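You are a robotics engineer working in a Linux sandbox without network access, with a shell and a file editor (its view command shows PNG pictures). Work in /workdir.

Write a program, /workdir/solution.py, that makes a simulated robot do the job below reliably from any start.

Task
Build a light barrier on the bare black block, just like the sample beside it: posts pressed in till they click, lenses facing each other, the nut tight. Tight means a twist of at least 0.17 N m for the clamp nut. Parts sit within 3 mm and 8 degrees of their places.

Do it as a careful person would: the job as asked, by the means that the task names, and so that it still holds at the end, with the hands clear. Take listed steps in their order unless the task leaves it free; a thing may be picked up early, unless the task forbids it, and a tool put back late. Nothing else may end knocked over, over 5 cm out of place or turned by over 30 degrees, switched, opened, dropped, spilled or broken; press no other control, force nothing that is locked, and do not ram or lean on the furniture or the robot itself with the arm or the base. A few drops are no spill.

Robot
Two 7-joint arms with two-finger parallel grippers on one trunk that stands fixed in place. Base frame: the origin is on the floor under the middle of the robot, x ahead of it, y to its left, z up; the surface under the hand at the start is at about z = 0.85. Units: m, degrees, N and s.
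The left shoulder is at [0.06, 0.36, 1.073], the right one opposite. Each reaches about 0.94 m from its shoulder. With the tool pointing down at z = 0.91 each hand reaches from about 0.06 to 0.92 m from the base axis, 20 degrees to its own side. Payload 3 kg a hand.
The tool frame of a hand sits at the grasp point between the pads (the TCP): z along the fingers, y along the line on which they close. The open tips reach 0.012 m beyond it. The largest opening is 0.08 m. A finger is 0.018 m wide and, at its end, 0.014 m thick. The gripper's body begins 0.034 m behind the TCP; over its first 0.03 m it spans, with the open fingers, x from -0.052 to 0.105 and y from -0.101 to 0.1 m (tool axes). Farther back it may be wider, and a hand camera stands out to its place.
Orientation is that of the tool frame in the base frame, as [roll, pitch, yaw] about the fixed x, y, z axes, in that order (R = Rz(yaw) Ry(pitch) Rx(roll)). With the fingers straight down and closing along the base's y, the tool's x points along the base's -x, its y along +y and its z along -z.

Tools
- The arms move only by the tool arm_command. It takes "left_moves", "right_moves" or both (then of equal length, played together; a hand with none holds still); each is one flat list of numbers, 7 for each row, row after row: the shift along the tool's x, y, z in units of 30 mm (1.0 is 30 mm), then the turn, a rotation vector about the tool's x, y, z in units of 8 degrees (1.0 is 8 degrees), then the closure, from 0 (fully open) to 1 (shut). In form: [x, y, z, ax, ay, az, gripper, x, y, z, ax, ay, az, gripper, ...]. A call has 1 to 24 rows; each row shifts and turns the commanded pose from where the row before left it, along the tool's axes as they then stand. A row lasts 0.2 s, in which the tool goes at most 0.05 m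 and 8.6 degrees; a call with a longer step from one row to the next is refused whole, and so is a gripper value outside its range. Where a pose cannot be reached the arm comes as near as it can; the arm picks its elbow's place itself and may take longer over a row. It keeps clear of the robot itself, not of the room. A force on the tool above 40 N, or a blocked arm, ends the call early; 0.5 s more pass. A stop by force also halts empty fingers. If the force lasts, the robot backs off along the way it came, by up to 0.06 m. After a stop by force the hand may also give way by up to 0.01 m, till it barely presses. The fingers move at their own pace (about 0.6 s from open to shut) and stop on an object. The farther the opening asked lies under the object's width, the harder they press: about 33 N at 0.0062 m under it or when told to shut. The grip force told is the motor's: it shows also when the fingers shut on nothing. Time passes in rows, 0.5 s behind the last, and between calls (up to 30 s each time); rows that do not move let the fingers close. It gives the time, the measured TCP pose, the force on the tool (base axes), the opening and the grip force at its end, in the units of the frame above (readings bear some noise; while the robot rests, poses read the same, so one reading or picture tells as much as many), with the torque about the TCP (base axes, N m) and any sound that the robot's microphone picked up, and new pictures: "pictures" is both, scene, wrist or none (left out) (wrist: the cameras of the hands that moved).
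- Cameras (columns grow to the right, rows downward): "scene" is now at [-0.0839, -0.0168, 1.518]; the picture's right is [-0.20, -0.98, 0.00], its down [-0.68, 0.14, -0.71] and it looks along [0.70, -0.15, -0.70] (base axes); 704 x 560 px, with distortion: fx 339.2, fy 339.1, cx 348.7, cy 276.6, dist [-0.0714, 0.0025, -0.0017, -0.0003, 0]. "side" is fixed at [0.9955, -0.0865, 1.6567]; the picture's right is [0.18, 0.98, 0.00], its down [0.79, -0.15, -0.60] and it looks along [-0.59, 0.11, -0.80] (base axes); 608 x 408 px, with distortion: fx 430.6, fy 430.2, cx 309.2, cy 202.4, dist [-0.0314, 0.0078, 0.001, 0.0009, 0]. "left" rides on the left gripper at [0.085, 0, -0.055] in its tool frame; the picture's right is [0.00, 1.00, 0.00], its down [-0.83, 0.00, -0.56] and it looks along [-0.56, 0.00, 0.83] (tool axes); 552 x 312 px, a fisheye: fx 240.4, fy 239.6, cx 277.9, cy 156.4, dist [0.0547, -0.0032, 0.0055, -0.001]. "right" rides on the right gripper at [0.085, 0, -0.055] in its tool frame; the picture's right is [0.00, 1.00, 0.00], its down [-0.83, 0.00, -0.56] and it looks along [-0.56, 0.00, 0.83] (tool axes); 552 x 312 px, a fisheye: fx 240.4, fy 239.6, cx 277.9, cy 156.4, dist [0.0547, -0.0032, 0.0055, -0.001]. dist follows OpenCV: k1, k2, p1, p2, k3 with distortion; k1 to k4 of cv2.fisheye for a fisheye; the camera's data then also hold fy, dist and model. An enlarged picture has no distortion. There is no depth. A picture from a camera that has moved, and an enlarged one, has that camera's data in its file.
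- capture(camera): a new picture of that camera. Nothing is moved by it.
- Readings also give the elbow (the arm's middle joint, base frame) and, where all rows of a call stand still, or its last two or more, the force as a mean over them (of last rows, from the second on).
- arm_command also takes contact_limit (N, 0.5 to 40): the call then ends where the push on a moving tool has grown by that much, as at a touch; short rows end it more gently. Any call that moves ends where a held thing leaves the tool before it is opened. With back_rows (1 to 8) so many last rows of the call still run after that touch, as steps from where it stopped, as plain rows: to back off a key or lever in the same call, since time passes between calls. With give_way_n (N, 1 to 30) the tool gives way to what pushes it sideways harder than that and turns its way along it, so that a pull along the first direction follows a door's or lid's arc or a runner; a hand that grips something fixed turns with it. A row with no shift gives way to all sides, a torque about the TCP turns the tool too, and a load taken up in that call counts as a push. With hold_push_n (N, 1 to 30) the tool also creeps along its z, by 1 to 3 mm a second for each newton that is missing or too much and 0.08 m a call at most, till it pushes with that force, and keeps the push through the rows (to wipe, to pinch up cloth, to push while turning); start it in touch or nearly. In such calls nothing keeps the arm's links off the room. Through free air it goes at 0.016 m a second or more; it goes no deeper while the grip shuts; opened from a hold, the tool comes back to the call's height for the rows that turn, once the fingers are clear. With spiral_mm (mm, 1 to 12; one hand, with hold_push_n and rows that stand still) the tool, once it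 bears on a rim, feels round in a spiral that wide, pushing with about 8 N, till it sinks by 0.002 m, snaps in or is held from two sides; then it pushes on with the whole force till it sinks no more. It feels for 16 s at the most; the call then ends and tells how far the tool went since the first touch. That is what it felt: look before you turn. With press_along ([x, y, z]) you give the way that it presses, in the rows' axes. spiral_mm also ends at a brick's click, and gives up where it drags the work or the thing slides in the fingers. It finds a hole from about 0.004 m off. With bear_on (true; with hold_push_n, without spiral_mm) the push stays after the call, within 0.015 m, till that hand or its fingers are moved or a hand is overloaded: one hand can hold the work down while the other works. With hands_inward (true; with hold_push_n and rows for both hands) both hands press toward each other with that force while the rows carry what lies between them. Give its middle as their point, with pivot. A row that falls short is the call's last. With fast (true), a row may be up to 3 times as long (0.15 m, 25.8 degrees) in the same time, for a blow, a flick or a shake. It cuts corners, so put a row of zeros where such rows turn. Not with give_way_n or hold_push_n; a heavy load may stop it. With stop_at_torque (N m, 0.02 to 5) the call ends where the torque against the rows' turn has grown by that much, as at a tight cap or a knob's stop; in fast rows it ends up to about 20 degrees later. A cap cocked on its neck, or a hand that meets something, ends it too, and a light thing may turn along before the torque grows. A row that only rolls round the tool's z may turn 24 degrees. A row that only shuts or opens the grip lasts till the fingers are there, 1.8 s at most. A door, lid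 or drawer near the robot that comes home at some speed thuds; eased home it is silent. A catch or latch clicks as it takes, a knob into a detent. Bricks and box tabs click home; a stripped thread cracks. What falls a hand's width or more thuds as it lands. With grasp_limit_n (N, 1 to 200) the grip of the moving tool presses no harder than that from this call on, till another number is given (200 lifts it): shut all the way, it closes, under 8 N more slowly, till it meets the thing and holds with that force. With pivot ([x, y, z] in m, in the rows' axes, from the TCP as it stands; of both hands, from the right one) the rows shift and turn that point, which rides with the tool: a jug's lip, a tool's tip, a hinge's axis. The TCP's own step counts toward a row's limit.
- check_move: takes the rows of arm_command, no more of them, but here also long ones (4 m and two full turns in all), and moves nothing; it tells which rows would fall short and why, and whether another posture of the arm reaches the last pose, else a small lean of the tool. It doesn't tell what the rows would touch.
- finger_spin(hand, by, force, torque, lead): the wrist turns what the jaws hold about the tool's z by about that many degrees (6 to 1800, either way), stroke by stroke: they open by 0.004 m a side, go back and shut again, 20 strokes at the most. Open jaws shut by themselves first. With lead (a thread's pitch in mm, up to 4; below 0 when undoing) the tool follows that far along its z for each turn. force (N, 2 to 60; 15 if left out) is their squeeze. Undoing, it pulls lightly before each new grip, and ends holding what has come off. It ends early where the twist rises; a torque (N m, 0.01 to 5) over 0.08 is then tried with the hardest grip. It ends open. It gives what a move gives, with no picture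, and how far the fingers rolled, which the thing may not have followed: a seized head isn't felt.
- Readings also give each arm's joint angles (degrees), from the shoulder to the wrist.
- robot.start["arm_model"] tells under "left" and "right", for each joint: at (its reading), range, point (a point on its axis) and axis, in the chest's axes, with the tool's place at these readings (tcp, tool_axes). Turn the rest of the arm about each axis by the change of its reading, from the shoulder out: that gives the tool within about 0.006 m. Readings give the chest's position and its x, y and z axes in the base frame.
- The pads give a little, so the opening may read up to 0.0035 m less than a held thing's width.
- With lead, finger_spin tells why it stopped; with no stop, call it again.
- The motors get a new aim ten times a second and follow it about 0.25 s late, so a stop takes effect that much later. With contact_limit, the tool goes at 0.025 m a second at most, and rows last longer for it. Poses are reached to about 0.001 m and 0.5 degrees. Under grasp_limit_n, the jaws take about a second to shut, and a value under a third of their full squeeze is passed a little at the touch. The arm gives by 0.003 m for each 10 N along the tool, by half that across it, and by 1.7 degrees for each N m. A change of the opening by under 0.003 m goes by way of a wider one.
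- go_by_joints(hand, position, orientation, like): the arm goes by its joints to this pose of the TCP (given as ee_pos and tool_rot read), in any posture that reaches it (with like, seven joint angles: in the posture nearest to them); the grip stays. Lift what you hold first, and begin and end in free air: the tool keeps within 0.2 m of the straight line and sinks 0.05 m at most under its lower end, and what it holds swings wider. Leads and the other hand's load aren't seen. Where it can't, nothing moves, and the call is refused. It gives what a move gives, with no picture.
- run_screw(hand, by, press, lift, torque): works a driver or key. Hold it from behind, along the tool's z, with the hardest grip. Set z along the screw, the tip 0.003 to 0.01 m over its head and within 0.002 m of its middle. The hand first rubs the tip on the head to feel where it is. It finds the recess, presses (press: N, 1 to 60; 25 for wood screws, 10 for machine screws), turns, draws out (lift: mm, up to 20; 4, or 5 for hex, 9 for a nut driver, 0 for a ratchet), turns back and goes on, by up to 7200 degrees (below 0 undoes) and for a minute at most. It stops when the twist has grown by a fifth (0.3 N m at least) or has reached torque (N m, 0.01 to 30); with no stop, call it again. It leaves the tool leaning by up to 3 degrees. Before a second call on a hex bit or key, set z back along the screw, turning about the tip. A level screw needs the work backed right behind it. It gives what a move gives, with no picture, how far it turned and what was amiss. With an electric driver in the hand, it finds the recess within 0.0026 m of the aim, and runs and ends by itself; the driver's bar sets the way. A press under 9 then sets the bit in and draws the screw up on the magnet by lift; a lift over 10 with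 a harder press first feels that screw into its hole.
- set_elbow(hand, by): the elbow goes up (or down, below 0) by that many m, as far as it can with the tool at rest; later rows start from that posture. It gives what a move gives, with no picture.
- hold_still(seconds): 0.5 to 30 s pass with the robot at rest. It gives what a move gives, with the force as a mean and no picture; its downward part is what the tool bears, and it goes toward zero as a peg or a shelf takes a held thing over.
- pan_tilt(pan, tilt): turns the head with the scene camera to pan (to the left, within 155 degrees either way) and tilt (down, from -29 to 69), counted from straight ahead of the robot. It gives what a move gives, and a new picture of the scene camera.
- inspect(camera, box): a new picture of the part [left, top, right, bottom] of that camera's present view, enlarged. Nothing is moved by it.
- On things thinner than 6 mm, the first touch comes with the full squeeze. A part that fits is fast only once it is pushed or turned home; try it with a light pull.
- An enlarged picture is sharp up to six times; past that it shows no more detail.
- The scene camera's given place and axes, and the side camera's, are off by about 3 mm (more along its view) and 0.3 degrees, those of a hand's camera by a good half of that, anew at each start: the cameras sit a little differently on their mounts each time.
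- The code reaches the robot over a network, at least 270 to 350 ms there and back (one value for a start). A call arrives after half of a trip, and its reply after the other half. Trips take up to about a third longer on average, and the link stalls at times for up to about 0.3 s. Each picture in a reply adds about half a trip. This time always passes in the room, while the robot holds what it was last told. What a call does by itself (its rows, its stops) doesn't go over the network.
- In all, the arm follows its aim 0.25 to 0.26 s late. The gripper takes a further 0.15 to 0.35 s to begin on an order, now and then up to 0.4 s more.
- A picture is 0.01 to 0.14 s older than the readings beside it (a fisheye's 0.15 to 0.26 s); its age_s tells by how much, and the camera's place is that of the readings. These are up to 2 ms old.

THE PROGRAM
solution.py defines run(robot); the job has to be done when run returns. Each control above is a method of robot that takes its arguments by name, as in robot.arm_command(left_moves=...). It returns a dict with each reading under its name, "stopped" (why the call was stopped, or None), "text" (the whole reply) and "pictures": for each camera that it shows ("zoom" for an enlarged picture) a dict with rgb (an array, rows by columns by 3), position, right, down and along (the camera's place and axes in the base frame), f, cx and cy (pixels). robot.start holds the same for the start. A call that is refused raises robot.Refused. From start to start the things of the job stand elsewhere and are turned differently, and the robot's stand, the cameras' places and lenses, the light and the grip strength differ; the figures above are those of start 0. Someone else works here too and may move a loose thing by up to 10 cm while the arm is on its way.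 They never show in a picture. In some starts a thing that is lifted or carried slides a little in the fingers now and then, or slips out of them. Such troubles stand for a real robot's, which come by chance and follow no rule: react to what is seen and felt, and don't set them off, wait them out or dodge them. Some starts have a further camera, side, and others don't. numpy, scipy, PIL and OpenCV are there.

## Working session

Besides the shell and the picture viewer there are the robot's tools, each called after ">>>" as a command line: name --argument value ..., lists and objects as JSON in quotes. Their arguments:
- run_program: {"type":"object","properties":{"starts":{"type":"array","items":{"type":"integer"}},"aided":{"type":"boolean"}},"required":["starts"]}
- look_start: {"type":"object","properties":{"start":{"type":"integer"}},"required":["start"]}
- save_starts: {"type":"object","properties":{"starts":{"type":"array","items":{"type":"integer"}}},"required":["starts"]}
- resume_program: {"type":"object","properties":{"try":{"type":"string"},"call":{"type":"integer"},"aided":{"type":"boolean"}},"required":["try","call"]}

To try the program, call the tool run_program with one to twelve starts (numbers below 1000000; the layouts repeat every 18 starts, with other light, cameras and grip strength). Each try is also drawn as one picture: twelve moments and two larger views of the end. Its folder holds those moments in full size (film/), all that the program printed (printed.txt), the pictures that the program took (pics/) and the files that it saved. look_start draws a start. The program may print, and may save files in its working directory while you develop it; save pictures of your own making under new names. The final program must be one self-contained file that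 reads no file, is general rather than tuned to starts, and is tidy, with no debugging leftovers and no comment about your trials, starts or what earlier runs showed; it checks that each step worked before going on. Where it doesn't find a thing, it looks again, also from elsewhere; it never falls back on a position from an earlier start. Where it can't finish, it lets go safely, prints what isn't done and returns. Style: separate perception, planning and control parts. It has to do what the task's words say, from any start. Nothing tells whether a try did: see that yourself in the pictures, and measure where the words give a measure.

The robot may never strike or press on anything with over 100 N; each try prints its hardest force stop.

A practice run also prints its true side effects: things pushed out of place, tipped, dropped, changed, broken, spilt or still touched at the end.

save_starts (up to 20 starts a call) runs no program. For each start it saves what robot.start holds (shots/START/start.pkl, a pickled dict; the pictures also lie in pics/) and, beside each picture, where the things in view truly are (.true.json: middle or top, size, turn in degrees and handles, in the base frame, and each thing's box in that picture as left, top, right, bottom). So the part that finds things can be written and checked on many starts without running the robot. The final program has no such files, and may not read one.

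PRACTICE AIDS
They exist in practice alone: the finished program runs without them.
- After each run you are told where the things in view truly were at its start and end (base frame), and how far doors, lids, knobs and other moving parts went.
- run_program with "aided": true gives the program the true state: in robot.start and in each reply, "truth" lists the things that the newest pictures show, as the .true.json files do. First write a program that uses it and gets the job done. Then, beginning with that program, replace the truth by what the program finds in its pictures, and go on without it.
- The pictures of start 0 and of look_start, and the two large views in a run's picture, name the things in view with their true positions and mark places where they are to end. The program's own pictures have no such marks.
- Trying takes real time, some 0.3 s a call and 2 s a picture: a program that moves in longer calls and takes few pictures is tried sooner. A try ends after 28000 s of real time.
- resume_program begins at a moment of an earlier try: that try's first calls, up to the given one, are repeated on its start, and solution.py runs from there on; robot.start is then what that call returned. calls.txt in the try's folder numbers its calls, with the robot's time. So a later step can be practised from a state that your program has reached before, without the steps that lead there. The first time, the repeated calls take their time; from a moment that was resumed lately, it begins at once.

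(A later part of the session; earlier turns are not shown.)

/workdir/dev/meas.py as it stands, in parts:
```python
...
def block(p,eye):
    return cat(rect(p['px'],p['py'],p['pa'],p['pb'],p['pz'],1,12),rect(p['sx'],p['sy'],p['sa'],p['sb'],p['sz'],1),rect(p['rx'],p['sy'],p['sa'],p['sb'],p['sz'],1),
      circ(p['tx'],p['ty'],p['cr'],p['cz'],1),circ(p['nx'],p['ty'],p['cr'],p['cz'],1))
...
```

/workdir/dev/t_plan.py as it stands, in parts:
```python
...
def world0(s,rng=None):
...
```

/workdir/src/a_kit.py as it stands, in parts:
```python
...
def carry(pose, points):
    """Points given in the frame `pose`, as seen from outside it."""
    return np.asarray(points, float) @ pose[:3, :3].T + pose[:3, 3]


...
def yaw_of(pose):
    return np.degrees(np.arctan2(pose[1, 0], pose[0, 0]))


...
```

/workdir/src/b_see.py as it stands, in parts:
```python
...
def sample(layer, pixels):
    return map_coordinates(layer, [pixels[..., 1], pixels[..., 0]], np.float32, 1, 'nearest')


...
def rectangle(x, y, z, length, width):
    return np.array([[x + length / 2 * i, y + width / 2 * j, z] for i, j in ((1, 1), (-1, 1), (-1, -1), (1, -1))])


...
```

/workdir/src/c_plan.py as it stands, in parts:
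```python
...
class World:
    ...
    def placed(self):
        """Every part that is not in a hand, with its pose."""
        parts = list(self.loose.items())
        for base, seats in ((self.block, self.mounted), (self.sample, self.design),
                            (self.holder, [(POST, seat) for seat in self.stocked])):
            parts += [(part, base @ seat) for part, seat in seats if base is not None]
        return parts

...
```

```bash
cd /workdir && cat src/c_plan.py && cat dev/t_plan.py
```

```text
# ======================================================================================
# Planning
# ======================================================================================

SHOULDERS = {'left': np.array([60, 360, 1073.0]), 'right': np.array([60, -360, 1073.0])}
MIRROR = {'left': 1, 'right': -1}
FINGERS_DOWN = frame(pitch=180)
CAMERA_MOUNT = frame(85, 0, -55, yaw=90, roll=-34.235)
WIND_LIMIT = 147            # how far the last joint may turn from the middle of its range
OPEN = 80.0
FINGER_ROOM = 12            # how much wider than a part the fingers open


def tool_pose(x, y, z, heading, lean=0.0):
    """Fingers down and leaning towards `heading`, which is also the way the hand's camera looks."""
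    return frame(x, y, z, heading, -lean) @ FINGERS_DOWN


def raised(pose, height):
    return frame(z=height) @ pose


def heading_of(tool):
    return np.degrees(np.arctan2(-tool[0, 1], tool[1, 1]))


def bearing(side, point):
    return np.degrees(np.arctan2(*(point[:2] - SHOULDERS[side][:2])[::-1]))


def wind_of(side, tool):
    """About how far the last joint stands from the middle of its range."""
    return wrap(MIRROR[side] * (heading_of(tool) - bearing(side, tool[:3, 3])) + 45)


def heading_at(side, point, wind):
    return bearing(side, point) + MIRROR[side] * (wind - 45)


def strain(side, tool):
    """How awkward a pose is for an arm: 0 where it is easy, infinite where it is out of reach."""
    axis = tool[:3, 2]
    reach = tool[:3, 3] - 207 * axis - SHOULDERS[side]
    outward = reach - (reach @ axis) * axis
    outward /= norm(outward)
    stretch = norm(reach - 88 * outward)
    roll = np.degrees(np.arctan2(-outward @ tool[:3, 1], -outward @ tool[:3, 0]))
    wind = max(abs(wrap(MIRROR[side] * roll + 45)), abs(wind_of(side, tool)))
    if not 235 < stretch < 708 or wind > WIND_LIMIT:
        return np.inf
    return max(stretch - 675, 270 - stretch, 0) / 25 + max(wind - 125, 0) / 20


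def hand_boxes(opening):
    """The room that a hand takes up, as (low, high) corners in the tool's frame: fingers, then body."""
    pad = opening / 2
    fingers = [((-9, pad, -10), (9, pad + 14, 12)), ((-11, pad, -34), (11, pad + 26, -10))]
    fingers += [((x0, -y1, z0), (x1, -y0, z1)) for (x0, y0, z0), (x1, y1, z1) in fingers]
    body = [((-32, -102, -130), (32, 102, -34)), ((-52, -45, -130), (0, 45, -34)), ((0, -28, -130), (106, 28, -34))]
    return np.array(fingers + body, float)


def corners_of(box):
    return grid(*zip(*box))


def surface(box, spacing=5.0):
    """Points on the sides and the top of a box."""
    axes = [np.linspace(low, high, int((high - low) / spacing) + 2) for low, high in zip(*box)]
    points = np.stack(np.meshgrid(*axes), -1).reshape(-1, 3)
    return points[(np.isclose(points, box[0] - [0, 0, 1]) | np.isclose(points, box[1])).any(1)]


def column(x, y, top, length, width):
    return np.array([(x - length / 2, y - width / 2, 0), (x + length / 2, y + width / 2, top)])


def gaps(points, pose, boxes):
    """The least distance, up to 30, from the points to each of the boxes given in the frame `pose`."""
    points = points[points[:, 2] > TABLE + headroom(pose, boxes) - 30]
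    local = (points - pose[:3, 3]) @ pose[:3, :3]
    local = local[((local > boxes[:, 0].min(0) - 30) & (local < boxes[:, 1].max(0) + 30)).all(1)][:, None]
    outside = np.maximum(np.maximum(boxes[:, 0] - local, local - boxes[:, 1]), 0)
    return np.sqrt(np.einsum('pbk,pbk->pb', outside, outside).min(0, initial=900.0))


def headroom(pose, boxes):
    """How high above the table the lowest corner of these boxes is."""
    return pose[2, 3] + np.minimum(boxes[:, 0] * pose[2, :3], boxes[:, 1] * pose[2, :3]).sum(1).min() - TABLE


BLOCK_POINTS = np.concatenate([surface(column(0, 0, BLOCK_SIZE[2], *BLOCK_SIZE[:2]), 7),
                               surface(column(*STUD, STUD_TOP, 6, 6)), surface(column(*PIN, PIN_TOP, 6, 6))]
                              + [surface(column(*rim)) for rim in RIMS])
HOLDER_POINTS = np.concatenate([surface(column(0, 0, HOLDER_SIZE[2], *HOLDER_SIZE[:2]))]
                               + [surface(column(*seat[:2, 3], HOLDER_TOP, 20, 24)) for seat in HOLDER_SEATS])
PART_POINTS = {part: surface(part.box) for part in LOOSE_PARTS + (POST,)}


@dataclass
class World:
    """What is known of the things on the table."""
    block: np.ndarray = None
    sample: np.ndarray = None
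    holder: np.ndarray = None
    design: list = field(default_factory=list)      # the (part, seat) pairs that the sample shows
    mounted: list = field(default_factory=list)     # those of them that are on the block
    loose: dict = field(default_factory=dict)       # part: its pose on the table
    stocked: list = field(default_factory=lambda: list(HOLDER_SEATS))
    bare_table: np.ndarray = None                   # points with nothing but table round them

    def placed(self):
        """Every part that is not in a hand, with its pose."""
        parts = list(self.loose.items())
        for base, seats in ((self.block, self.mounted), (self.sample, self.design),
                            (self.holder, [(POST, seat) for seat in self.stocked])):
            parts += [(part, base @ seat) for part, seat in seats if base is not None]
        return parts

    def obstacles(self, but=None):
        """Points on everything, but for the part that stands at the pose `but`."""
        bases = ((self.block, BLOCK_POINTS), (self.sample, BLOCK_POINTS), (self.holder, HOLDER_POINTS))
        points = [carry(pose, shape) for pose, shape in bases if pose is not None]
        points += [carry(pose, PART_POINTS[part]) for part, pose in self.placed()
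                   if but is None or apart(pose, but) > 3]
        return np.concatenate(points)

    def bodies(self, but=None):
        """The corners of everything that may hide something, but for the part at the pose `but`."""
        return [carry(pose, part.corners) for part, pose in self.placed()
                if part is not POST and (but is None or apart(pose, but) > 3)]


def between(side, start, end, step=40.0, turn=8.0):
    """Poses on the straight way from `start` to `end`, turning the way that the wrist allows."""
    winds = wind_of(side, start), wind_of(side, end)
    leans = [Rotation.from_matrix((frame(yaw=-heading_of(pose)) @ pose)[:3, :3]) for pose in (start, end)]
    change = (leans[1] * leans[0].inv()).as_rotvec()
    swing = MIRROR[side] * (winds[1] - winds[0]) + bearing(side, end[:3, 3]) - bearing(side, start[:3, 3])
    count = int(max(apart(start, end) / step, np.hypot(swing, np.degrees(norm(change))) / turn)) + 1
    poses = []
    for share in np.arange(1, count + 1) / count:
        pose = frame(*(start[:3, 3] + share * (end[:3, 3] - start[:3, 3])), heading_of(start) + share * swing)
        pose[:3, :3] = pose[:3, :3] @ (Rotation.from_rotvec(share * change) * leans[0]).as_matrix()
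        poses.append(pose)
    return poses


def plan_route(side, start, goal, obstacles, opening, load=None):
    """Waypoints up, across and down, as low as is clear of things and of the cables on the table.

    `load` is the part in the hand and its pose in the tool's frame.
    """
    boxes = hand_boxes(opening)

    def clear(tool):
        shapes = [(tool, boxes)] + ([(tool @ load[1], load[0].box[None])] if load else [])
        return all(headroom(*shape) > 20 and gaps(obstacles, *shape).min() > 11 for shape in shapes)

    for height in np.arange(min(start[2, 3], goal[2, 3]), TABLE + 250, 8):
        ends = [raised(pose, max(height - pose[2, 3], 0)) for pose in (start, goal)]
        if all(map(clear, ends)) and all(map(clear, between(side, *ends, 12, 7))):
            return [ends[0], ends[1], goal]
    return [goal]


def plan_look(side, point, heading, height, obstacles):
    """A pose, turned as nearly to `heading` as may be, from which a hand sees the point, or None."""
    boxes = hand_boxes(OPEN)
    toward = SHOULDERS[side][:2] - point[:2]
    others = obstacles[norm(obstacles - point, axis=1) > 30] - point
    options = itertools.product(range(-180, 180, 15), (0, 25, 50, 75, 100, 130, -30, -60))
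    for turn, back in sorted(options, key=lambda option: abs(option[0]) + abs(option[1])):
        tool = tool_pose(*(point[:2] + back * toward / norm(toward)), point[2] + height, heading + turn)
        if strain(side, raised(tool, 40)) == np.inf or strain(side, tool) == np.inf:
            continue
        while gaps(obstacles, tool, boxes).min() < 12:
            tool = raised(tool, 8)
        camera = tool @ CAMERA_MOUNT
        right, down, along = carry(inv(camera), point)
        sight = (camera[:3, 3] - point) / norm(camera[:3, 3] - point)
        depth = others @ sight
        blocked = (depth > 0) & (norm(others - depth[:, None] * sight, axis=1) < 12)
        if abs(right) < 0.5 * along and -0.3 < down / along < 0.33 and not blocked.any():
            return tool
    return None


@dataclass
class Grasp:
    in_part: np.ndarray     # the tool's pose in the part's frame
    width: float
    cost: float


# For each part: how high above its underside the fingertips may stay, how far off its middle they
# may hold it, and the cost of closing them along its x instead of its y.
HOLDS = {
    AMPLIFIER: ((8, 11), (0, -8, 8), 4),
    STRAP: ((1.5, 4), (0, -10, 10, -20, 20), 4),
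    NUT: ((3, 8), (0,), 0),
    SENDER: ((4, 10), (0,), 9),
    RECEIVER: ((4, 10), (0,), 9),
    POST: ((32, 40), (0,), 1),
}


def grasps_of(part):
    levels, shifts, crosswise_cost = HOLDS[part]
    low, high = part.box[:, 0]
    ways = [(turn, shift, part.size[1], abs(shift) / 8)
            for turn in (range(0, 360, 15) if part is NUT else (0, 180)) for shift in shifts]
    if part is not NUT:
        ways += [(turn, (low + high) / 2, high - low, crosswise_cost) for turn in (90, 270)]
    grasps = []
    for (turn, shift, width, cost), level, lean in itertools.product(ways, levels, (0, 8, -8, 15, -15, 22, -22, 30, -30)):
        height = level + 12 * np.cos(np.radians(lean)) + 9 * abs(np.sin(np.radians(lean)))
        cost += (abs(lean) + 5 * bool(lean)) / 8 + 1.2 * (level > levels[0])
        grasps.append(Grasp(tool_pose(shift, 0, height, turn, lean), width, cost))
    return sorted(grasps, key=lambda grasp: grasp.cost)


GRASPS = {part: grasps_of(part) for part in HOLDS}


def awkwardness(side, tool, width, obstacles, margin):
    """How awkward it is to come down to this pose round a part; infinite if it cannot be done."""
    cost = max(strain(side, tool), strain(side, raised(tool, max(TABLE + 125 - tool[2, 3], 0))))
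    boxes = hand_boxes(width + FINGER_ROOM)
    if cost == np.inf or headroom(tool, boxes[:4]) < 0.5 or headroom(tool, boxes[4:]) < 6:
        return np.inf
    room = gaps(obstacles, tool, boxes)
    fingers, body = room[:4].min(), room[4:].min()
    if fingers < margin or body < 3.5:
        return np.inf
    return cost + max(10 - body, 0) / 3 + max(2 * margin - fingers, 0) / 2


@dataclass
class Transfer:
    side: str
    grasp: Grasp
    source: np.ndarray
    target: np.ndarray
    cost: float


def possible_picks(source, grasps, obstacles, side_costs):
    """Yields (side, grasp, cost) for each way to take the part at `source`, the plainest first."""
    for grasp, (side, side_cost) in itertools.product(grasps, side_costs.items()):
        cost = side_cost + grasp.cost + awkwardness(side, source @ grasp.in_part, grasp.width, obstacles, 3)
        if cost < np.inf:
            yield side, grasp, cost


def best_transfer(source, picks, targets, obstacles):
    """The easiest way to take a part from `source` to one of `targets` with one of the picks, or None."""
    best = Transfer(None, None, source, None, np.inf)
    for side, grasp, cost in picks:
        if grasp.cost >= best.cost:
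            break
        for target in targets if cost < best.cost else ():
            place = target @ grasp.in_part
            total = (cost + awkwardness(side, place, grasp.width, obstacles, 1.2)
                     + abs(wind_of(side, place) - wind_of(side, source @ grasp.in_part)) / 400)
            if total < best.cost:
                best = Transfer(side, grasp, source, target, total)
    return best if best.side else None


def alike(part, pose):
    """The poses that put a part in the same place."""
    turns = {NUT: range(0, 360, 45), POST: (0, 180)}.get(part, (0,))
    return [pose @ frame(yaw=turn) for turn in turns]


def free_spots(world, obstacles, near):
    """Bare places on the table, some way apart, the nearest first."""
    chosen = []
    for spot in world.bare_table[np.argsort(norm(world.bare_table - near, axis=1))]:
        if all(norm(spot - other) > 35 for other in chosen) and norm(obstacles[:, :2] - spot[:2], axis=1).min() > 48:
            chosen.append(spot)
            yield spot


def plan_relay(part, source, targets, world, side_costs):
    """A transfer to a bare place, chosen so that a second one takes the part to a target, or None.

    Its cost is that of both.
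    """
    obstacles = world.obstacles(but=source)
    picks = list(itertools.islice(possible_picks(source, GRASPS[part], obstacles, side_costs), 16))
    plain = [grasp for grasp in GRASPS[part] if grasp.cost < 1.7][:8]
    relays = []
    for spot in itertools.islice(free_spots(world, obstacles, (source[:3, 3] + targets[0][:3, 3]) / 2), 16):
        for yaw in range(0, 360, 45):
            stop = frame(*spot, yaw)
            first = best_transfer(source, picks, [stop], obstacles)
            second = first and best_transfer(stop, possible_picks(stop, plain, obstacles, side_costs), targets, obstacles)
            if second:
                first.cost += second.cost
                relays.append(first)
        if not picks or any(relay.cost < min(pick[2] for pick in picks) + 2.5 for relay in relays):
            break
    return min(relays, key=lambda relay: relay.cost, default=None)


def plan_step(part, sources, seat, world, side_costs):
    """The next transfer that brings a part towards its seat on the block, or None."""
    targets = alike(part, world.block @ seat)
    options = []
    for source in sources:
        obstacles = world.obstacles(but=source)
        picks = possible_picks(source, GRASPS[part], obstacles, side_costs)
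        options.append(best_transfer(source, picks, targets, obstacles))
    best = min(filter(None, options), key=lambda transfer: transfer.cost, default=None)
    if best is None or (part is not POST and best.cost > 6.5):
        relay = plan_relay(part, sources[0], targets, world, side_costs)
        if relay and (best is None or relay.cost + 2 < best.cost):
            return relay
    return best
from t_see import *
exec(open('src/c_plan.py').read())
def world0(s,rng=None):
    T=truth0(s)
    if 'post holder' not in T: T['post holder']=dict(centre=[.778,-.079],yaw=-45)
    w=World(tpose(T,'barrier block'),tpose(T,'sample barrier'),tpose(T,'post holder'))
    w.design=list(CLAMP)+[(POST,x) for x in POST_SEATS]+list(zip((SENDER,RECEIVER),HEAD_SEATS))
    w.loose={q:tpose(T,NAME[q]) for q in LOOSE_PARTS}
    c=np.array(T['seat cable plug']['centre'][:2])*1e3; n=np.array([1,1])/2**.5
    g=grid(range(200,950,12),range(-350,350,12),[850]); d=(c-g[:,:2])@n; e=(c-g[:,:2])@[n[0],-n[1]]
    w.bare_table=g[(d>190)&(d<345)&(e<130)]
    for q in LOOSE_PARTS if rng else ():
        old=w.loose.pop(q); O=w.obstacles()
        while True:
            P=frame(*(old[:2,3]+rng.uniform(-70,70,2)),850,rng.uniform(0,360)); d=(c-P[:2,3])@n
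            if 180<d<380 and P[0,3]<860 and gaps(O,P,q.box[None]+[[0,0,0],[0,0,100]]).min()>18: break
        w.loose[q]=P
    return w
def sim(s,w):
    side='left'; out=[]; t0=time.time()
    for part,seat in w.design:
        for k in range(3):
            costs={k:0 if k==side else 1.5 for k in SHOULDERS}
            srcs=[w.holder@x for x in w.stocked] if part is POST else [w.loose[part]]
            p=plan_step(part,srcs,seat,w,costs); nm=part.name[-3:] if 'clamp' in part.name else part.name[:3]
            if p is None: out.append(nm+' NONE'); break
            side=p.side; G=p.grasp.in_part; lean=np.degrees(np.arccos(-G[2,2])); rel=apart(p.target,w.block@seat)>1
            out.append(f"{nm} {side[0].upper()}{p.cost:.1f}"+(f' l{lean:.0f}' if lean>1 else '')+(' X' if p.grasp.width!=part.size[1] else f' s{G[0,3]:.0f}' if G[0,3] else '')+(' RELAY' if rel else ''))
            if not rel: break
            if part is POST: break
            w.loose[part]=p.target
        if part is POST: del w.stocked[int(p is not None and apart(p.source,w.holder@w.stocked[0])>1)]
        else: del w.loose[part]
        w.mounted.append((part,seat))
    return out,time.time()-t0
if __name__=='__main__':
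  if len(sys.argv)==1:
    for s in range(18):
        out,t=sim(s,world0(s)); print(s,' | '.join(out),'%.1fs'%t)
  else:
    rng=np.random.default_rng(1); n=0
    for s in range(int(sys.argv[1])):
        out,t=sim(s,world0(s,rng)); b=[o for o in out if 'NONE' in o or 'RELAY' in o or (' X' in o and 'pos' not in o)]
        if b: print(s,b,'%.0fs'%t,end='; ')
```

```bash
cd /workdir && cat dev/base2.py dev/ex6.py dev/t4.py dev/t_see.py dev/data.py dev/mont.py; cat dev/ex3.py dev/ex4.py
```

```text
import numpy as np, cv2, pickle
from scipy.spatial.transform import Rotation as Rot

def down(yaw):
    return Rot.from_euler('xyz', [180, 0, 180 + yaw], degrees=True).as_matrix()
KNOWN = ('t:', 'left_', 'right_', 'chest', 'head pan', 'left joints', 'right joints')
class Arm:
    def __init__(s, robot, side):
        s.robot, s.side = robot, side
        s.update(robot.start, True)
        s.grip = 1.0 if robot.start[side + '_grasp_force'] > 3 else 1 - s.w / 0.08
        s.grip = min(1, max(0, s.grip))
    def update(s, r, reset=False):
        s.r = r
        s.p = np.array(r[s.side + '_ee_pos'], float)
        s.R = Rot.from_euler('xyz', r[s.side + '_tool_rot'], degrees=True).as_matrix()
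        s.F = np.array(r[s.side + '_ft_force'], float)
        s.T = np.array(r[s.side + '_wrist_torque'], float)
        s.w = r[s.side + '_grip_width']
        s.q = r[s.side + '_joint angles']
        if reset or r['stopped'] or np.linalg.norm(s.p - s.pc) > 0.006:
            s.pc, s.Rc = s.p.copy(), s.R.copy()
        return r
    def say(s, tag):
        r = s.r
        extra = [l[:200] for l in r['text'].split('\n') if not l.startswith(KNOWN)]
        print(f"{tag} t={r['t']} p={np.round(s.p*1e3,1)} rot={r[s.side+'_tool_rot']} F={s.F} T={s.T} w={s.w} g={r[s.side+'_grasp_force']} {extra}")
    def rows(s, p, R, step=0.04, turn=8.0):
        d = np.asarray(p) - s.pc
        rv = Rot.from_matrix(s.Rc.T @ R).as_rotvec()
        n = int(max(1, np.ceil(np.linalg.norm(d) / step), np.ceil(np.degrees(np.linalg.norm(rv)) / turn)))
        out = []
        for i in range(n):
            Ri = s.Rc @ Rot.from_rotvec(rv * i / n).as_matrix()
            out.append(list(Ri.T @ d / n / 0.03) + list(np.degrees(rv) / n / 8) + [s.grip])
        return out
    def cmd(s, rows, **kw):
        for row in rows:
            s.pc = s.pc + s.Rc @ np.array(row[:3]) * 0.03
            s.Rc = s.Rc @ Rot.from_rotvec(np.array(row[3:6]) * 8, degrees=True).as_matrix()
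        r = s.robot.arm_command(**{s.side + '_moves': [float(v) for row in rows for v in row]}, **kw)
        return s.update(r, 'hold_push_n' in kw)
    def move(s, p, R=None, step=0.04, turn=8.0, **kw):
        rows = s.rows(p, s.Rc if R is None else R, step, turn)
        for i in range(0, len(rows), 24):
            r = s.cmd(rows[i:i + 24], **kw)
            if r['stopped']: break
        return r
    def settle(s, p, R, tol=0.0004, n=4):
        for k in range(n):
            e = p - s.p
            if np.linalg.norm(e[:2]) < tol and abs(e[2]) < 2 * tol: break
            s.move(s.pc + e, R)
        print('  settle', k, np.round((s.p - p) * 1e3, 1))
    def jaw(s, w, n=1, **kw):
        s.grip = 1 - w / 0.08
        return s.cmd([[0] * 6 + [s.grip]] * n, **kw)
    def still(s, n, **kw):
        return s.cmd([[0] * 6 + [s.grip]] * n, **kw)
    def zoom(s, P, half):
        M = np.array([[0,1,0],[-.8267,0,-.5626],[-.5626,0,.8267]]).T
        x, y, z = (np.array(P) - s.p - s.R @ [0.085, 0, -0.055]) @ (s.R @ M)
        r = np.hypot(x, y); th = np.arctan2(r, z); td = th * (1 + 0.05 * th * th)
        u, v = 278 + 240 * td * x / r, 156 + 240 * td * y / r
        return s.robot.inspect(camera=s.side, box=[int(max(0, u - half)), int(max(0, v - half)), int(min(552, u + half)), int(min(312, v + half))])
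def truth(r, name):
    for t in r.get('truth', []):
        if name in t['name']: print('   TRUTH', t['name'], t['centre'], t.get('yaw'), t.get('tilt'))
BP = np.array([0.4908, 0.04375, 0.85]); BY = -135.9
def blk(x, y, z): return BP + Rot.from_euler('z', BY, degrees=True).apply(np.array([x, y, z]) / 1e3)
def up(p, z): return np.array([p[0], p[1], z])
def pick(L, p, yaw, w):
    p = np.array(p); R = down(yaw)
    L.grip = 1 - (w + 0.014) / 0.08
    L.move(up(p, 0.99), R); L.move(p + [0, 0, 0.02], R); L.move(p, R, step=0.01); L.settle(p, R)
    L.jaw(0); L.say('gripped')
    L.move(up(p, 0.99), R); L.say('lifted')
def place(L, p, yaw, above, limit=8):
    R = down(yaw)
    L.move(up(p, 0.99), R); L.move(p + [0, 0, above + 0.002], R); L.settle(p + [0, 0, above + 0.002], R)
    L.zoom(L.p + [0, 0, -0.02], 70)
    L.move(L.pc + [0, 0, -above - 0.006], R, step=0.003, contact_limit=limit); L.say('down'); print('   err', np.round((L.p - p) * 1e3, 1))

def run(robot):
    L, Rr = Arm(robot, 'left'), Arm(robot, 'right')
    log = []
    Rr.move(np.array([0.40, -0.40, 1.15]), down(0))
    L.grip = 0.6
    P = np.array([0.36, 0.0, 1.25])
    robot.pan_tilt(pan=0, tilt=28)
    def shot(tag):
        r = robot.inspect(camera='scene', box=[222, 150, 482, 410]); v = dict(r['pictures']['zoom']); v['p'], v['R'] = L.p.copy(), L.R.copy(); log.append(v)
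    for yaw, tilt in ((0, 0), (-90, 0), (-180, 0)):
        L.move(P, down(yaw) if yaw > -180 else down(-135)); L.move(P, down(yaw)); L.still(1); shot('h')
    L.move(P, down(-90)); L.move(P, down(0))
    # fingers pointing sideways, body seen edge-on and flat
    R = Rot.from_euler('x', -80, degrees=True).as_matrix() @ down(0)
    P = np.array([0.40, -0.04, 1.25])
    L.move(P, R); L.still(1); shot('s')
    L.move(P, R @ Rot.from_euler('z', 60, degrees=True).as_matrix()); L.still(1); shot('s')
    L.move(P, R @ Rot.from_euler('z', -30, degrees=True).as_matrix()); L.still(1); shot('s')
    pickle.dump(log, open('log.pkl', 'wb'))
from t_see import *
exec(open('src/c_plan.py').read())
out=[]
for v in pickle.load(open('runs/014_start1/log.pkl','rb')):
    p=Picture(v,cam(v),255); T=np.eye(4); T[:3,:3]=v['R']; T[:3,3]=v['p']*1e3; im=v['rgb'].copy()
    for b in hand_boxes(32):
        c=corners_of(b); uv=p.project(carry(T,c))
        for i,j in itertools.combinations(range(8),2):
            if (c[i]!=c[j]).sum()==1: cv2.line(im,tuple(uv[i].astype(int)),tuple(uv[j].astype(int)),(255,0,0),1)
    out.append(im[40:660,20:680])
cv2.imwrite('pics/a.png',np.vstack([np.hstack(out[:3]),np.hstack(out[3:])])[...,::-1])
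import sys, time; sys.path.insert(0,'dev')
from data import *
exec(open('src/a_kit.py').read()+open('src/b_see.py').read())
np.set_printoptions(precision=2,suppress=True,linewidth=200)
NAME={AMPLIFIER:'fibre amplifier',STRAP:'clamp strap',NUT:'clamp nut',SENDER:'sender head',RECEIVER:'receiver head'}
def tpose(T,n):
    t=T[n]; P=frame(t['centre'][0]*1e3,t['centre'][1]*1e3,850,t['yaw'])
    return P@frame(x={'fibre amplifier':4.5,'sender head':-3.5,'receiver head':-3.5}.get(n,0))
def err(P,Q,per=360):
    return 'None' if P is None else '(%.1f %.1f %.1f)'%(*(P[:2,3]-Q[:2,3]),wrap(yaw_of(P)-yaw_of(Q),per))
def cam(v):
    C=np.eye(4); C[:3,:3]=Rotation.from_matrix(np.stack([v['right'],v['down'],v['along']],1)).as_matrix(); C[:3,3]=v['position']*1e3; return C
def near(P,r): return ((P[0,3]-r,P[0,3]+r),(P[1,3]-r,P[1,3]+r))
M = np.array([[0,1,0],[-.8267,0,-.5626],[-.5626,0,.8267]]).T
if __name__=='__main__':
  for s in map(int,sys.argv[1:]):
    L=load(f'runs/013_start{s}/log.pkl'); T=truth0(s)
    if 'post holder' not in T: T['post holder']=dict(centre=[.778,-.079],yaw=-45)
    off=np.mean([(v['position']-v['p']-v['R']@[.085,0,-.055])*1e3 for v in L if 'p' in v],0)
    print('== start',s)
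    for v in (L[1],L[3]):
        t0=time.time(); p=Picture(v,cam(v),table_colour(v['rgb']))
        S,ss=search_sample(p,WORK_AREA); B,bs=search_block(p,WORK_AREA,avoid=[S]); H,hs=search_holder(p,WORK_AREA,[S,B]); f=fit_block([p],B); g=fit_holder([p],H)
        taken=[carry(S@seat,part.corners) for part,seat in CLAMP+tuple(zip((SENDER,RECEIVER),HEAD_SEATS))]
        print(v['tag'],'S',err(S,tpose(T,'sample barrier')),'%.2f'%ss,[h.colour for h in read_heads(p,S) or []],'B',err(B,tpose(T,'barrier block')),'%.2f'%bs,err(f.pose,tpose(T,'barrier block')),'%.2f'%f.share,'H',err(H,tpose(T,'post holder'),180),'%.2f'%hs,err(g.pose,tpose(T,'post holder'),180),'%.2f'%g.share)
        print('    ',' '.join(q.colour+err(find_part(p,q,WORK_AREA,taken),tpose(T,NAME[q]),q.period) for q in LOOSE_PARTS),'%.1fs'%(time.time()-t0))
    V=L[4:]; P=[]
    for v in V:
        C=cam(v); C[:3,3]-=off; P.append(Picture(v,C,table_colour(v['rgb'])))
    B=tpose(T,'barrier block')@frame(1.5,-1,0,1)
    m=fit_camera_mount(P[1:4],B)
    for p in P: p.camera=p.camera@m.pose
    print('mount',m.values[:6],'%.2f'%m.share,[err(fit_block([p],B).pose,tpose(T,'barrier block')) for p in P[1:4]])
    Hs=tpose(T,'post holder'); out=[]
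    for p in P[4:6]:
        H,hs=search_holder(p,near(Hs,30)); g=fit_holder([p],H); out.append(f"{hs:.2f}{err(g.pose,Hs,180)}{g.share:.2f}")
    for v,p in zip(V[6:],P[6:]):
        q=[k for k in NAME if NAME[k]==v['tag']][0]; Q=tpose(T,v['tag']); G=find_part(p,q,near(Q,30))
        if G is None: out.append(q.colour+' None'); continue
        f=fit_part([p],q,G); F=f.pose; e=''
        if q in (AMPLIFIER,STRAP): F=face_forward(p,q,F)
        elif q is not NUT: e=str(lens_evidence(p,q,F@frame(yaw=round((yaw_of(Q)-yaw_of(F))/90)*90)).astype(int))
        out.append(f"{q.colour}{err(F,Q,360 if q in(AMPLIFIER,STRAP) else q.period)}{f.share:.2f}{e}")
    print('    ',' '.join(out))
import pickle, cv2, numpy as np, glob
def load(path):
    L = pickle.load(open(path, 'rb'))
    for v in L:
        if 'png' in v: v['rgb'] = cv2.imdecode(v.pop('png'), 1)
    return L
def truth0(s):
    import json
    T = {}
    for c in ('side', 'left', 'right', 'scene'):
        try:
            for t in json.load(open(f'/workdir/shots/{s%18}/pics/000_{c}.true.json'))['things']: T[t['name']] = t
        except FileNotFoundError: pass
    return T
import sys
from PIL import Image, ImageDraw
def mont(files,out,cols=3,maxw=2000):
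    ims=[Image.open(f).convert('RGB') for f in files]
    w=max(i.width for i in ims);h=max(i.height for i in ims)
    rows=(len(ims)+cols-1)//cols
    W=Image.new('RGB',(w*cols,h*rows))
    for k,i in enumerate(ims):
        W.paste(i,((k%cols)*w,(k//cols)*h))
        ImageDraw.Draw(W).text(((k%cols)*w+3,(k//cols)*h+3),files[k].split('/')[-1],fill=(255,255,0))
    if W.width>maxw: W=W.resize((maxw,int(W.height*maxw/W.width)),Image.LANCZOS)
    W.save(out)
if __name__=='__main__':
    mont(sys.argv[3:],sys.argv[1],int(sys.argv[2]))
def run(robot):
    T = {t['name']: t for t in robot.start['truth']}
    log = []
    def zoom(cam, c, P, half, tag):
        u, v = project(c, np.array(P))[0]
        H, W = c['rgb'].shape[:2]
        box = [int(max(0, u - half)), int(max(0, v - half)), int(min(W, u + half)), int(min(H, v + half))]
        r = robot.inspect(camera=cam, box=box)
        z = r['pictures']['zoom']; z['tag'] = tag; z['p'] = L.p; z['R'] = L.R
        log.append(z)
    L = Arm(robot, 'left')
    pc, Rc = L.p.copy(), L.R.copy()
    def go(p, R, **kw):
        nonlocal pc, Rc
        rows = L.rows(p, R, p0=pc, R0=Rc)
        for i in range(0, len(rows), 24): r = L.cmd(rows[i:i+24], **kw)
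        pc, Rc = np.array(p, float), R
        print('t', r['t'], 'err mm', np.round((L.p - pc) * 1e3, 1), 'deg', np.round(np.degrees(Rot.from_matrix(L.R @ Rc.T).as_rotvec()), 2), L.F, r['stopped'])
        return r
    P = np.array([0.49, 0.044, 1.0])
    go(P, down(0))
    for yaw in (0, 90):
        go(P, down(yaw))
        zoom('scene', robot.start['pictures']['scene'], P + [0, 0, 0.05], 75, 'hand')
        zoom('side', robot.start['pictures']['side'], P + [0, 0, 0.05], 95, 'hand')
    def view(P, yaw, dist, half, tag, tilt=0, roll=0):
        R = down(yaw) @ Rot.from_euler('yx', [tilt, roll], degrees=True).as_matrix()
        cam = np.array([0.085, 0, -0.055]); al = np.array([-0.5626, 0, 0.8267])
        p = np.array(P) - R @ (cam + al * dist)
        r = go(p, R)
        c = dict(robot.start['pictures']['left']); A = L.R @ np.array([[0,1,0],[-.8267,0,-.5626],[-.5626,0,.8267]]).T
        c['position'] = L.p + L.R @ cam; c['right'], c['down'], c['along'] = A.T
        zoom('left', c, P, half, tag)
    B = np.array(T['barrier block']['centre'])
    for yaw, dist, tilt, roll in [(44, .17, 0, 0), (44, .27, 0, 0), (-46, .2, 25, 0), (-46, .22, -25, 0), (-46, .22, 0, 20), (-136, .2, 0, 0), (-136, .2, 25, 0), (-200, .2, 0, 0)]:
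        view(B, yaw, dist, 18 / dist, 'block', tilt, roll)
    go(L.p + [0, 0, 0.06], down(-100))
    go(L.p, down(-45))
    H = np.array(T['post holder']['centre']) + [0, 0, 0.025]
    view(H, -45, .2, 60, 'holder', -25)
    view(H, 0, .2, 60, 'holder', -25)
    view(H, 45, .2, 60, 'holder', -25)
    go(L.p + [0, 0, 0.06], down(32))
    S = np.array(T['sample barrier']['centre'])
    view(S, 32, .24, 80, 'sample', -25)
    view(S, 32, .24, 80, 'sample', 25)
    pickle.dump(log, open('log.pkl', 'wb'))
def tr(robot):
    r = robot.capture(camera='left'); return [(t['yaw']) for t in r['truth'] if 'nut' in t['name'] or 'block' in t['name']]
def run(robot):
    L = Arm(robot, 'left')
    def rep(tag): print(tag, L.r['left_tool_rot'][2], L.T[2], L.w, tr(robot), (L.r['stopped'] or '')[:18], [l for l in L.r['text'].split('\n') if 'heard' in l])
    def test(lim, step, n):
        L.jaw(0.032); L.jaw(0); y = L.r['left_tool_rot'][2]
        L.cmd([[0, 0, 0, 0, 0, step / 8, 1]] * n, stop_at_torque=lim); rep(f'lim {lim} step {step} from {y}')
    test(0.2, 1, 12); test(0.3, 1, 20); test(0.3, 1, 20); test(0.4, 2, 20); test(0.5, 2, 20); test(0.6, 8, 8)
    test(0.3, -1, 12); test(0.2, -1, 12); test(0.15, -1, 12); test(0.1, -1, 12);  test(0.1, -1, 12)
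    test(0.1, 1, 20); test(0.17, 1, 20); test(0.17, 1, 20); test(0.25, 1, 20); test(0.25, 1, 20); test(0.33, 1, 20)
```

View /workdir/pics/a.png

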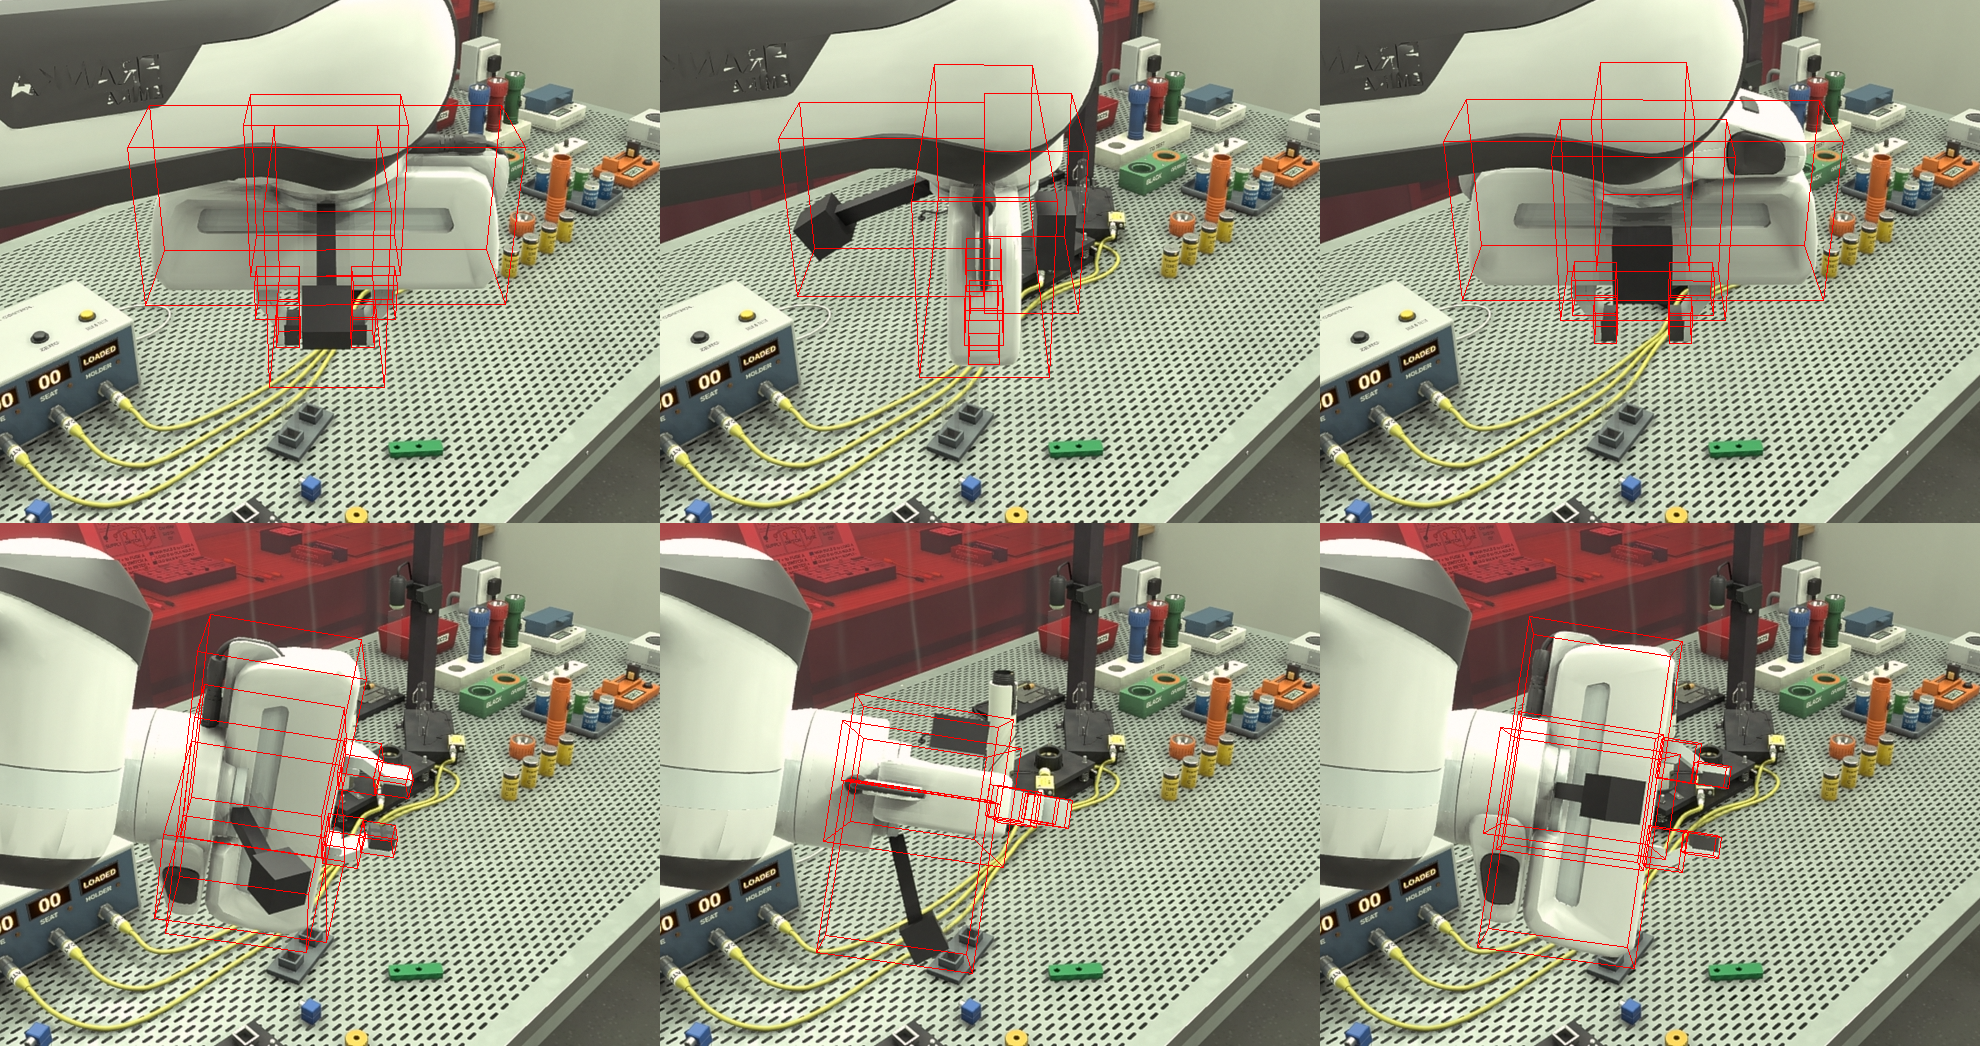

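View /workdir/start0/pics/000_scene.png

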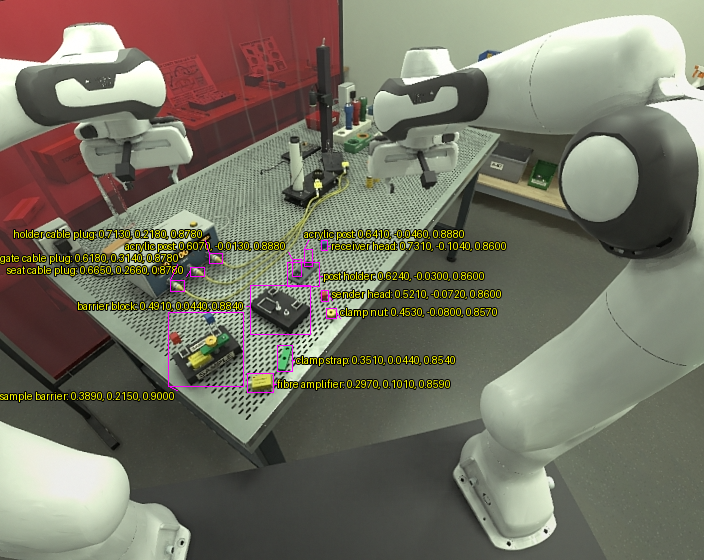

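```bash
cd /workdir && python3 - <<'E'
s=open('src/c_plan.py').read()
old=s[s.index("    body = [((-32, -102"):s.index("    return np.array(fingers + body, float)")]
new='''    body = [((-22, -103, -60), (22, 103, -36)), ((-30, -103, -105), (30, 103, -60)), ((-53, -21, -105), (0, 21, -38)),
            ((65, -16, -80), (106, 16, -34)), ((0, -7, -105), (80, 7, -60)), ((-65, -65, -200), (65, 65, -105))]
'''
s=s.replace(old,new)
open('src/c_plan.py','w').write(s)
E
timeout 500 python3 dev/t_plan.py; timeout 60 python3 dev/t4.py
```

```text
0 amp L0.6 | rap L0.3 | nut L0.0 | pos L0.2 | pos L1.5 | sen L2.0 l8 | rec R1.5 0.4s
1 amp L0.6 | rap R2.4 | nut R0.0 | pos R0.1 | pos R1.1 | sen R0.0 | rec R9.8 X 1.7s
2 amp L2.6 s8 | rap L0.2 | nut L0.1 | pos L1.2 | pos L0.2 | sen L0.2 | rec L4.2 l22 RELAY | rec L0.7 1.7s
3 amp L0.4 | rap L0.3 | nut L0.0 | pos L0.0 | pos L0.2 | sen R1.8 | rec R0.3 0.3s
4 amp L7.6 X RELAY | amp R1.9 | rap R3.6 s-20 | nut R0.1 | pos R0.3 | pos R1.3 | sen R0.5 | rec R1.9 l8 2.6s
5 amp L1.0 s8 | rap R2.5 | nut R0.0 | pos R0.1 | pos R0.3 | sen R0.1 | rec R1.6 0.4s
6 amp NONE | rap L2.0 l8 | nut R5.4 l8 | pos R1.6 | pos R1.5 | sen R4.1 l8 | rec R5.8 l15 8.5s
7 amp L1.3 s8 | rap L0.2 | nut L0.7 | pos L1.1 | pos R5.5 l15 X | sen NONE | rec R2.5 RELAY | rec L1.8 1.9s
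8 amp R2.3 RELAY | amp L2.1 | rap L3.6 s20 | nut L0.1 | pos L0.0 | pos L0.2 | sen R1.9 RELAY | sen L1.8 | rec NONE 2.8s
9 amp L1.1 s8 | rap L5.6 X | nut L0.1 | pos L0.1 | pos L3.6 l8 | sen L4.3 l15 | rec R1.8 RELAY | rec L1.7 1.3s
10 amp L8.6 l30 s-8 | rap L1.9 s10 | nut L0.1 | pos L0.4 | pos R2.0 | sen R2.1 | rec R0.9 7.1s
11 amp L0.4 | rap R2.3 | nut R0.0 | pos R0.0 | pos R0.2 | sen R3.5 l22 | rec R0.1 0.4s
12 amp L0.5 | rap L4.2 s20 | nut L1.6 l8 | pos L1.3 | pos L0.3 | sen L0.0 | rec L4.4 l15 1.4s
13 amp L0.5 | rap L0.8 | nut L0.3 | pos L1.1 | pos L0.3 | sen L3.8 l8 | rec L0.1 0.5s
14 amp L0.6 | rap L0.2 | nut L2.5 | pos L1.2 | pos L0.9 | sen R1.7 | rec R3.7 l15 1.1s
15 amp L8.3 l22 s8 | rap L2.3 | nut L0.1 | pos L0.0 | pos L0.2 | sen L1.4 | rec L4.9 l30 1.5s
16 amp L8.7 l30 s-8 | rap R3.1 s10 | nut R0.0 | pos R0.2 | pos R0.4 | sen R0.1 | rec R1.0 6.3s
17 amp L0.5 | rap L1.1 | nut L2.1 | pos R1.8 | pos R2.0 | sen R10.0 X | rec R1.3 2.8s
```

```bash
cd /workdir && cat > dev/t_map.py <<'E'
from t_plan import *
def draw(w,extra=()):
    im=np.full((620,760,3),255,np.uint8)
    px=lambda P:np.stack([P[...,0]-190,330-P[...,1]],-1).astype(np.int32)
    for p in px(w.bare_table): cv2.circle(im,tuple(p),1,(220,220,220),-1)
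    for P,sz in ((w.block,BLOCK_SIZE),(w.sample,BLOCK_SIZE),(w.holder,HOLDER_SIZE)):
        cv2.fillConvexPoly(im,px(carry(P,rectangle(0,0,0,*sz[:2]))),(90,90,90))
    for q in (STUD,PIN)+SOCKETS+(POCKET,): cv2.circle(im,tuple(px(carry(w.block,[*q,0]))),4,(255,255,255),-1)
    C={'yellow':(0,220,255),'green':(0,160,0),'brass':(0,120,200),'red':(0,0,255),'blue':(255,0,0),'clear':(255,255,0)}
    for part,P in w.placed():
        cv2.fillConvexPoly(im,px(carry(P,rectangle(0,0,0,*part.size[:2]))),C[part.colour])
        if part.nose: cv2.line(im,tuple(px(P[:3,3])),tuple(px(carry(P,[np.sign(part.nose)*part.size[0]/2+part.nose,0,0]))),(0,0,0),3)
    return im
if __name__=='__main__':
    ims=[]
    for s in map(int,sys.argv[1:]):
        w=world0(s); im=draw(w); cv2.putText(im,str(s),(10,30),0,1,(0,0,0)); ims.append(im)
        print(s,{q.colour:(P[:2,3].round(),round(yaw_of(P))) for q,P in w.loose.items()},w.block[:2,3],yaw_of(w.block),w.sample[:2,3],yaw_of(w.sample))
    cv2.imwrite('pics/a.png',np.hstack(ims))
E
timeout 100 python3 dev/t_map.py 6 7 8
```

```text
6 {'yellow': (array([483.,   3.]), 111), 'green': (array([ 659., -143.]), 164), 'brass': (array([629., -30.]), 173), 'red': (array([700., -79.]), -69), 'blue': (array([848., -74.]), 9)} [677.  75.] -53.99999999999999 [551.  49.] -45.00000000000001
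7 {'yellow': (array([577., -72.]), 169), 'green': (array([533.,  27.]), -154), 'brass': (array([644.,  33.]), 144), 'red': (array([857., -45.]), -126), 'blue': (array([ 802., -154.]), -99)} [703. 102.] -49.00000000000001 [522. 193.] -22.0
8 {'yellow': (array([497.,  -2.]), 94), 'green': (array([658., -27.]), -140), 'brass': (array([455.,  99.]), -164), 'red': (array([385.,  98.]), 102), 'blue': (array([419., 133.]), -172)} [540. 165.] -57.0 [344. 218.] -36.0
```

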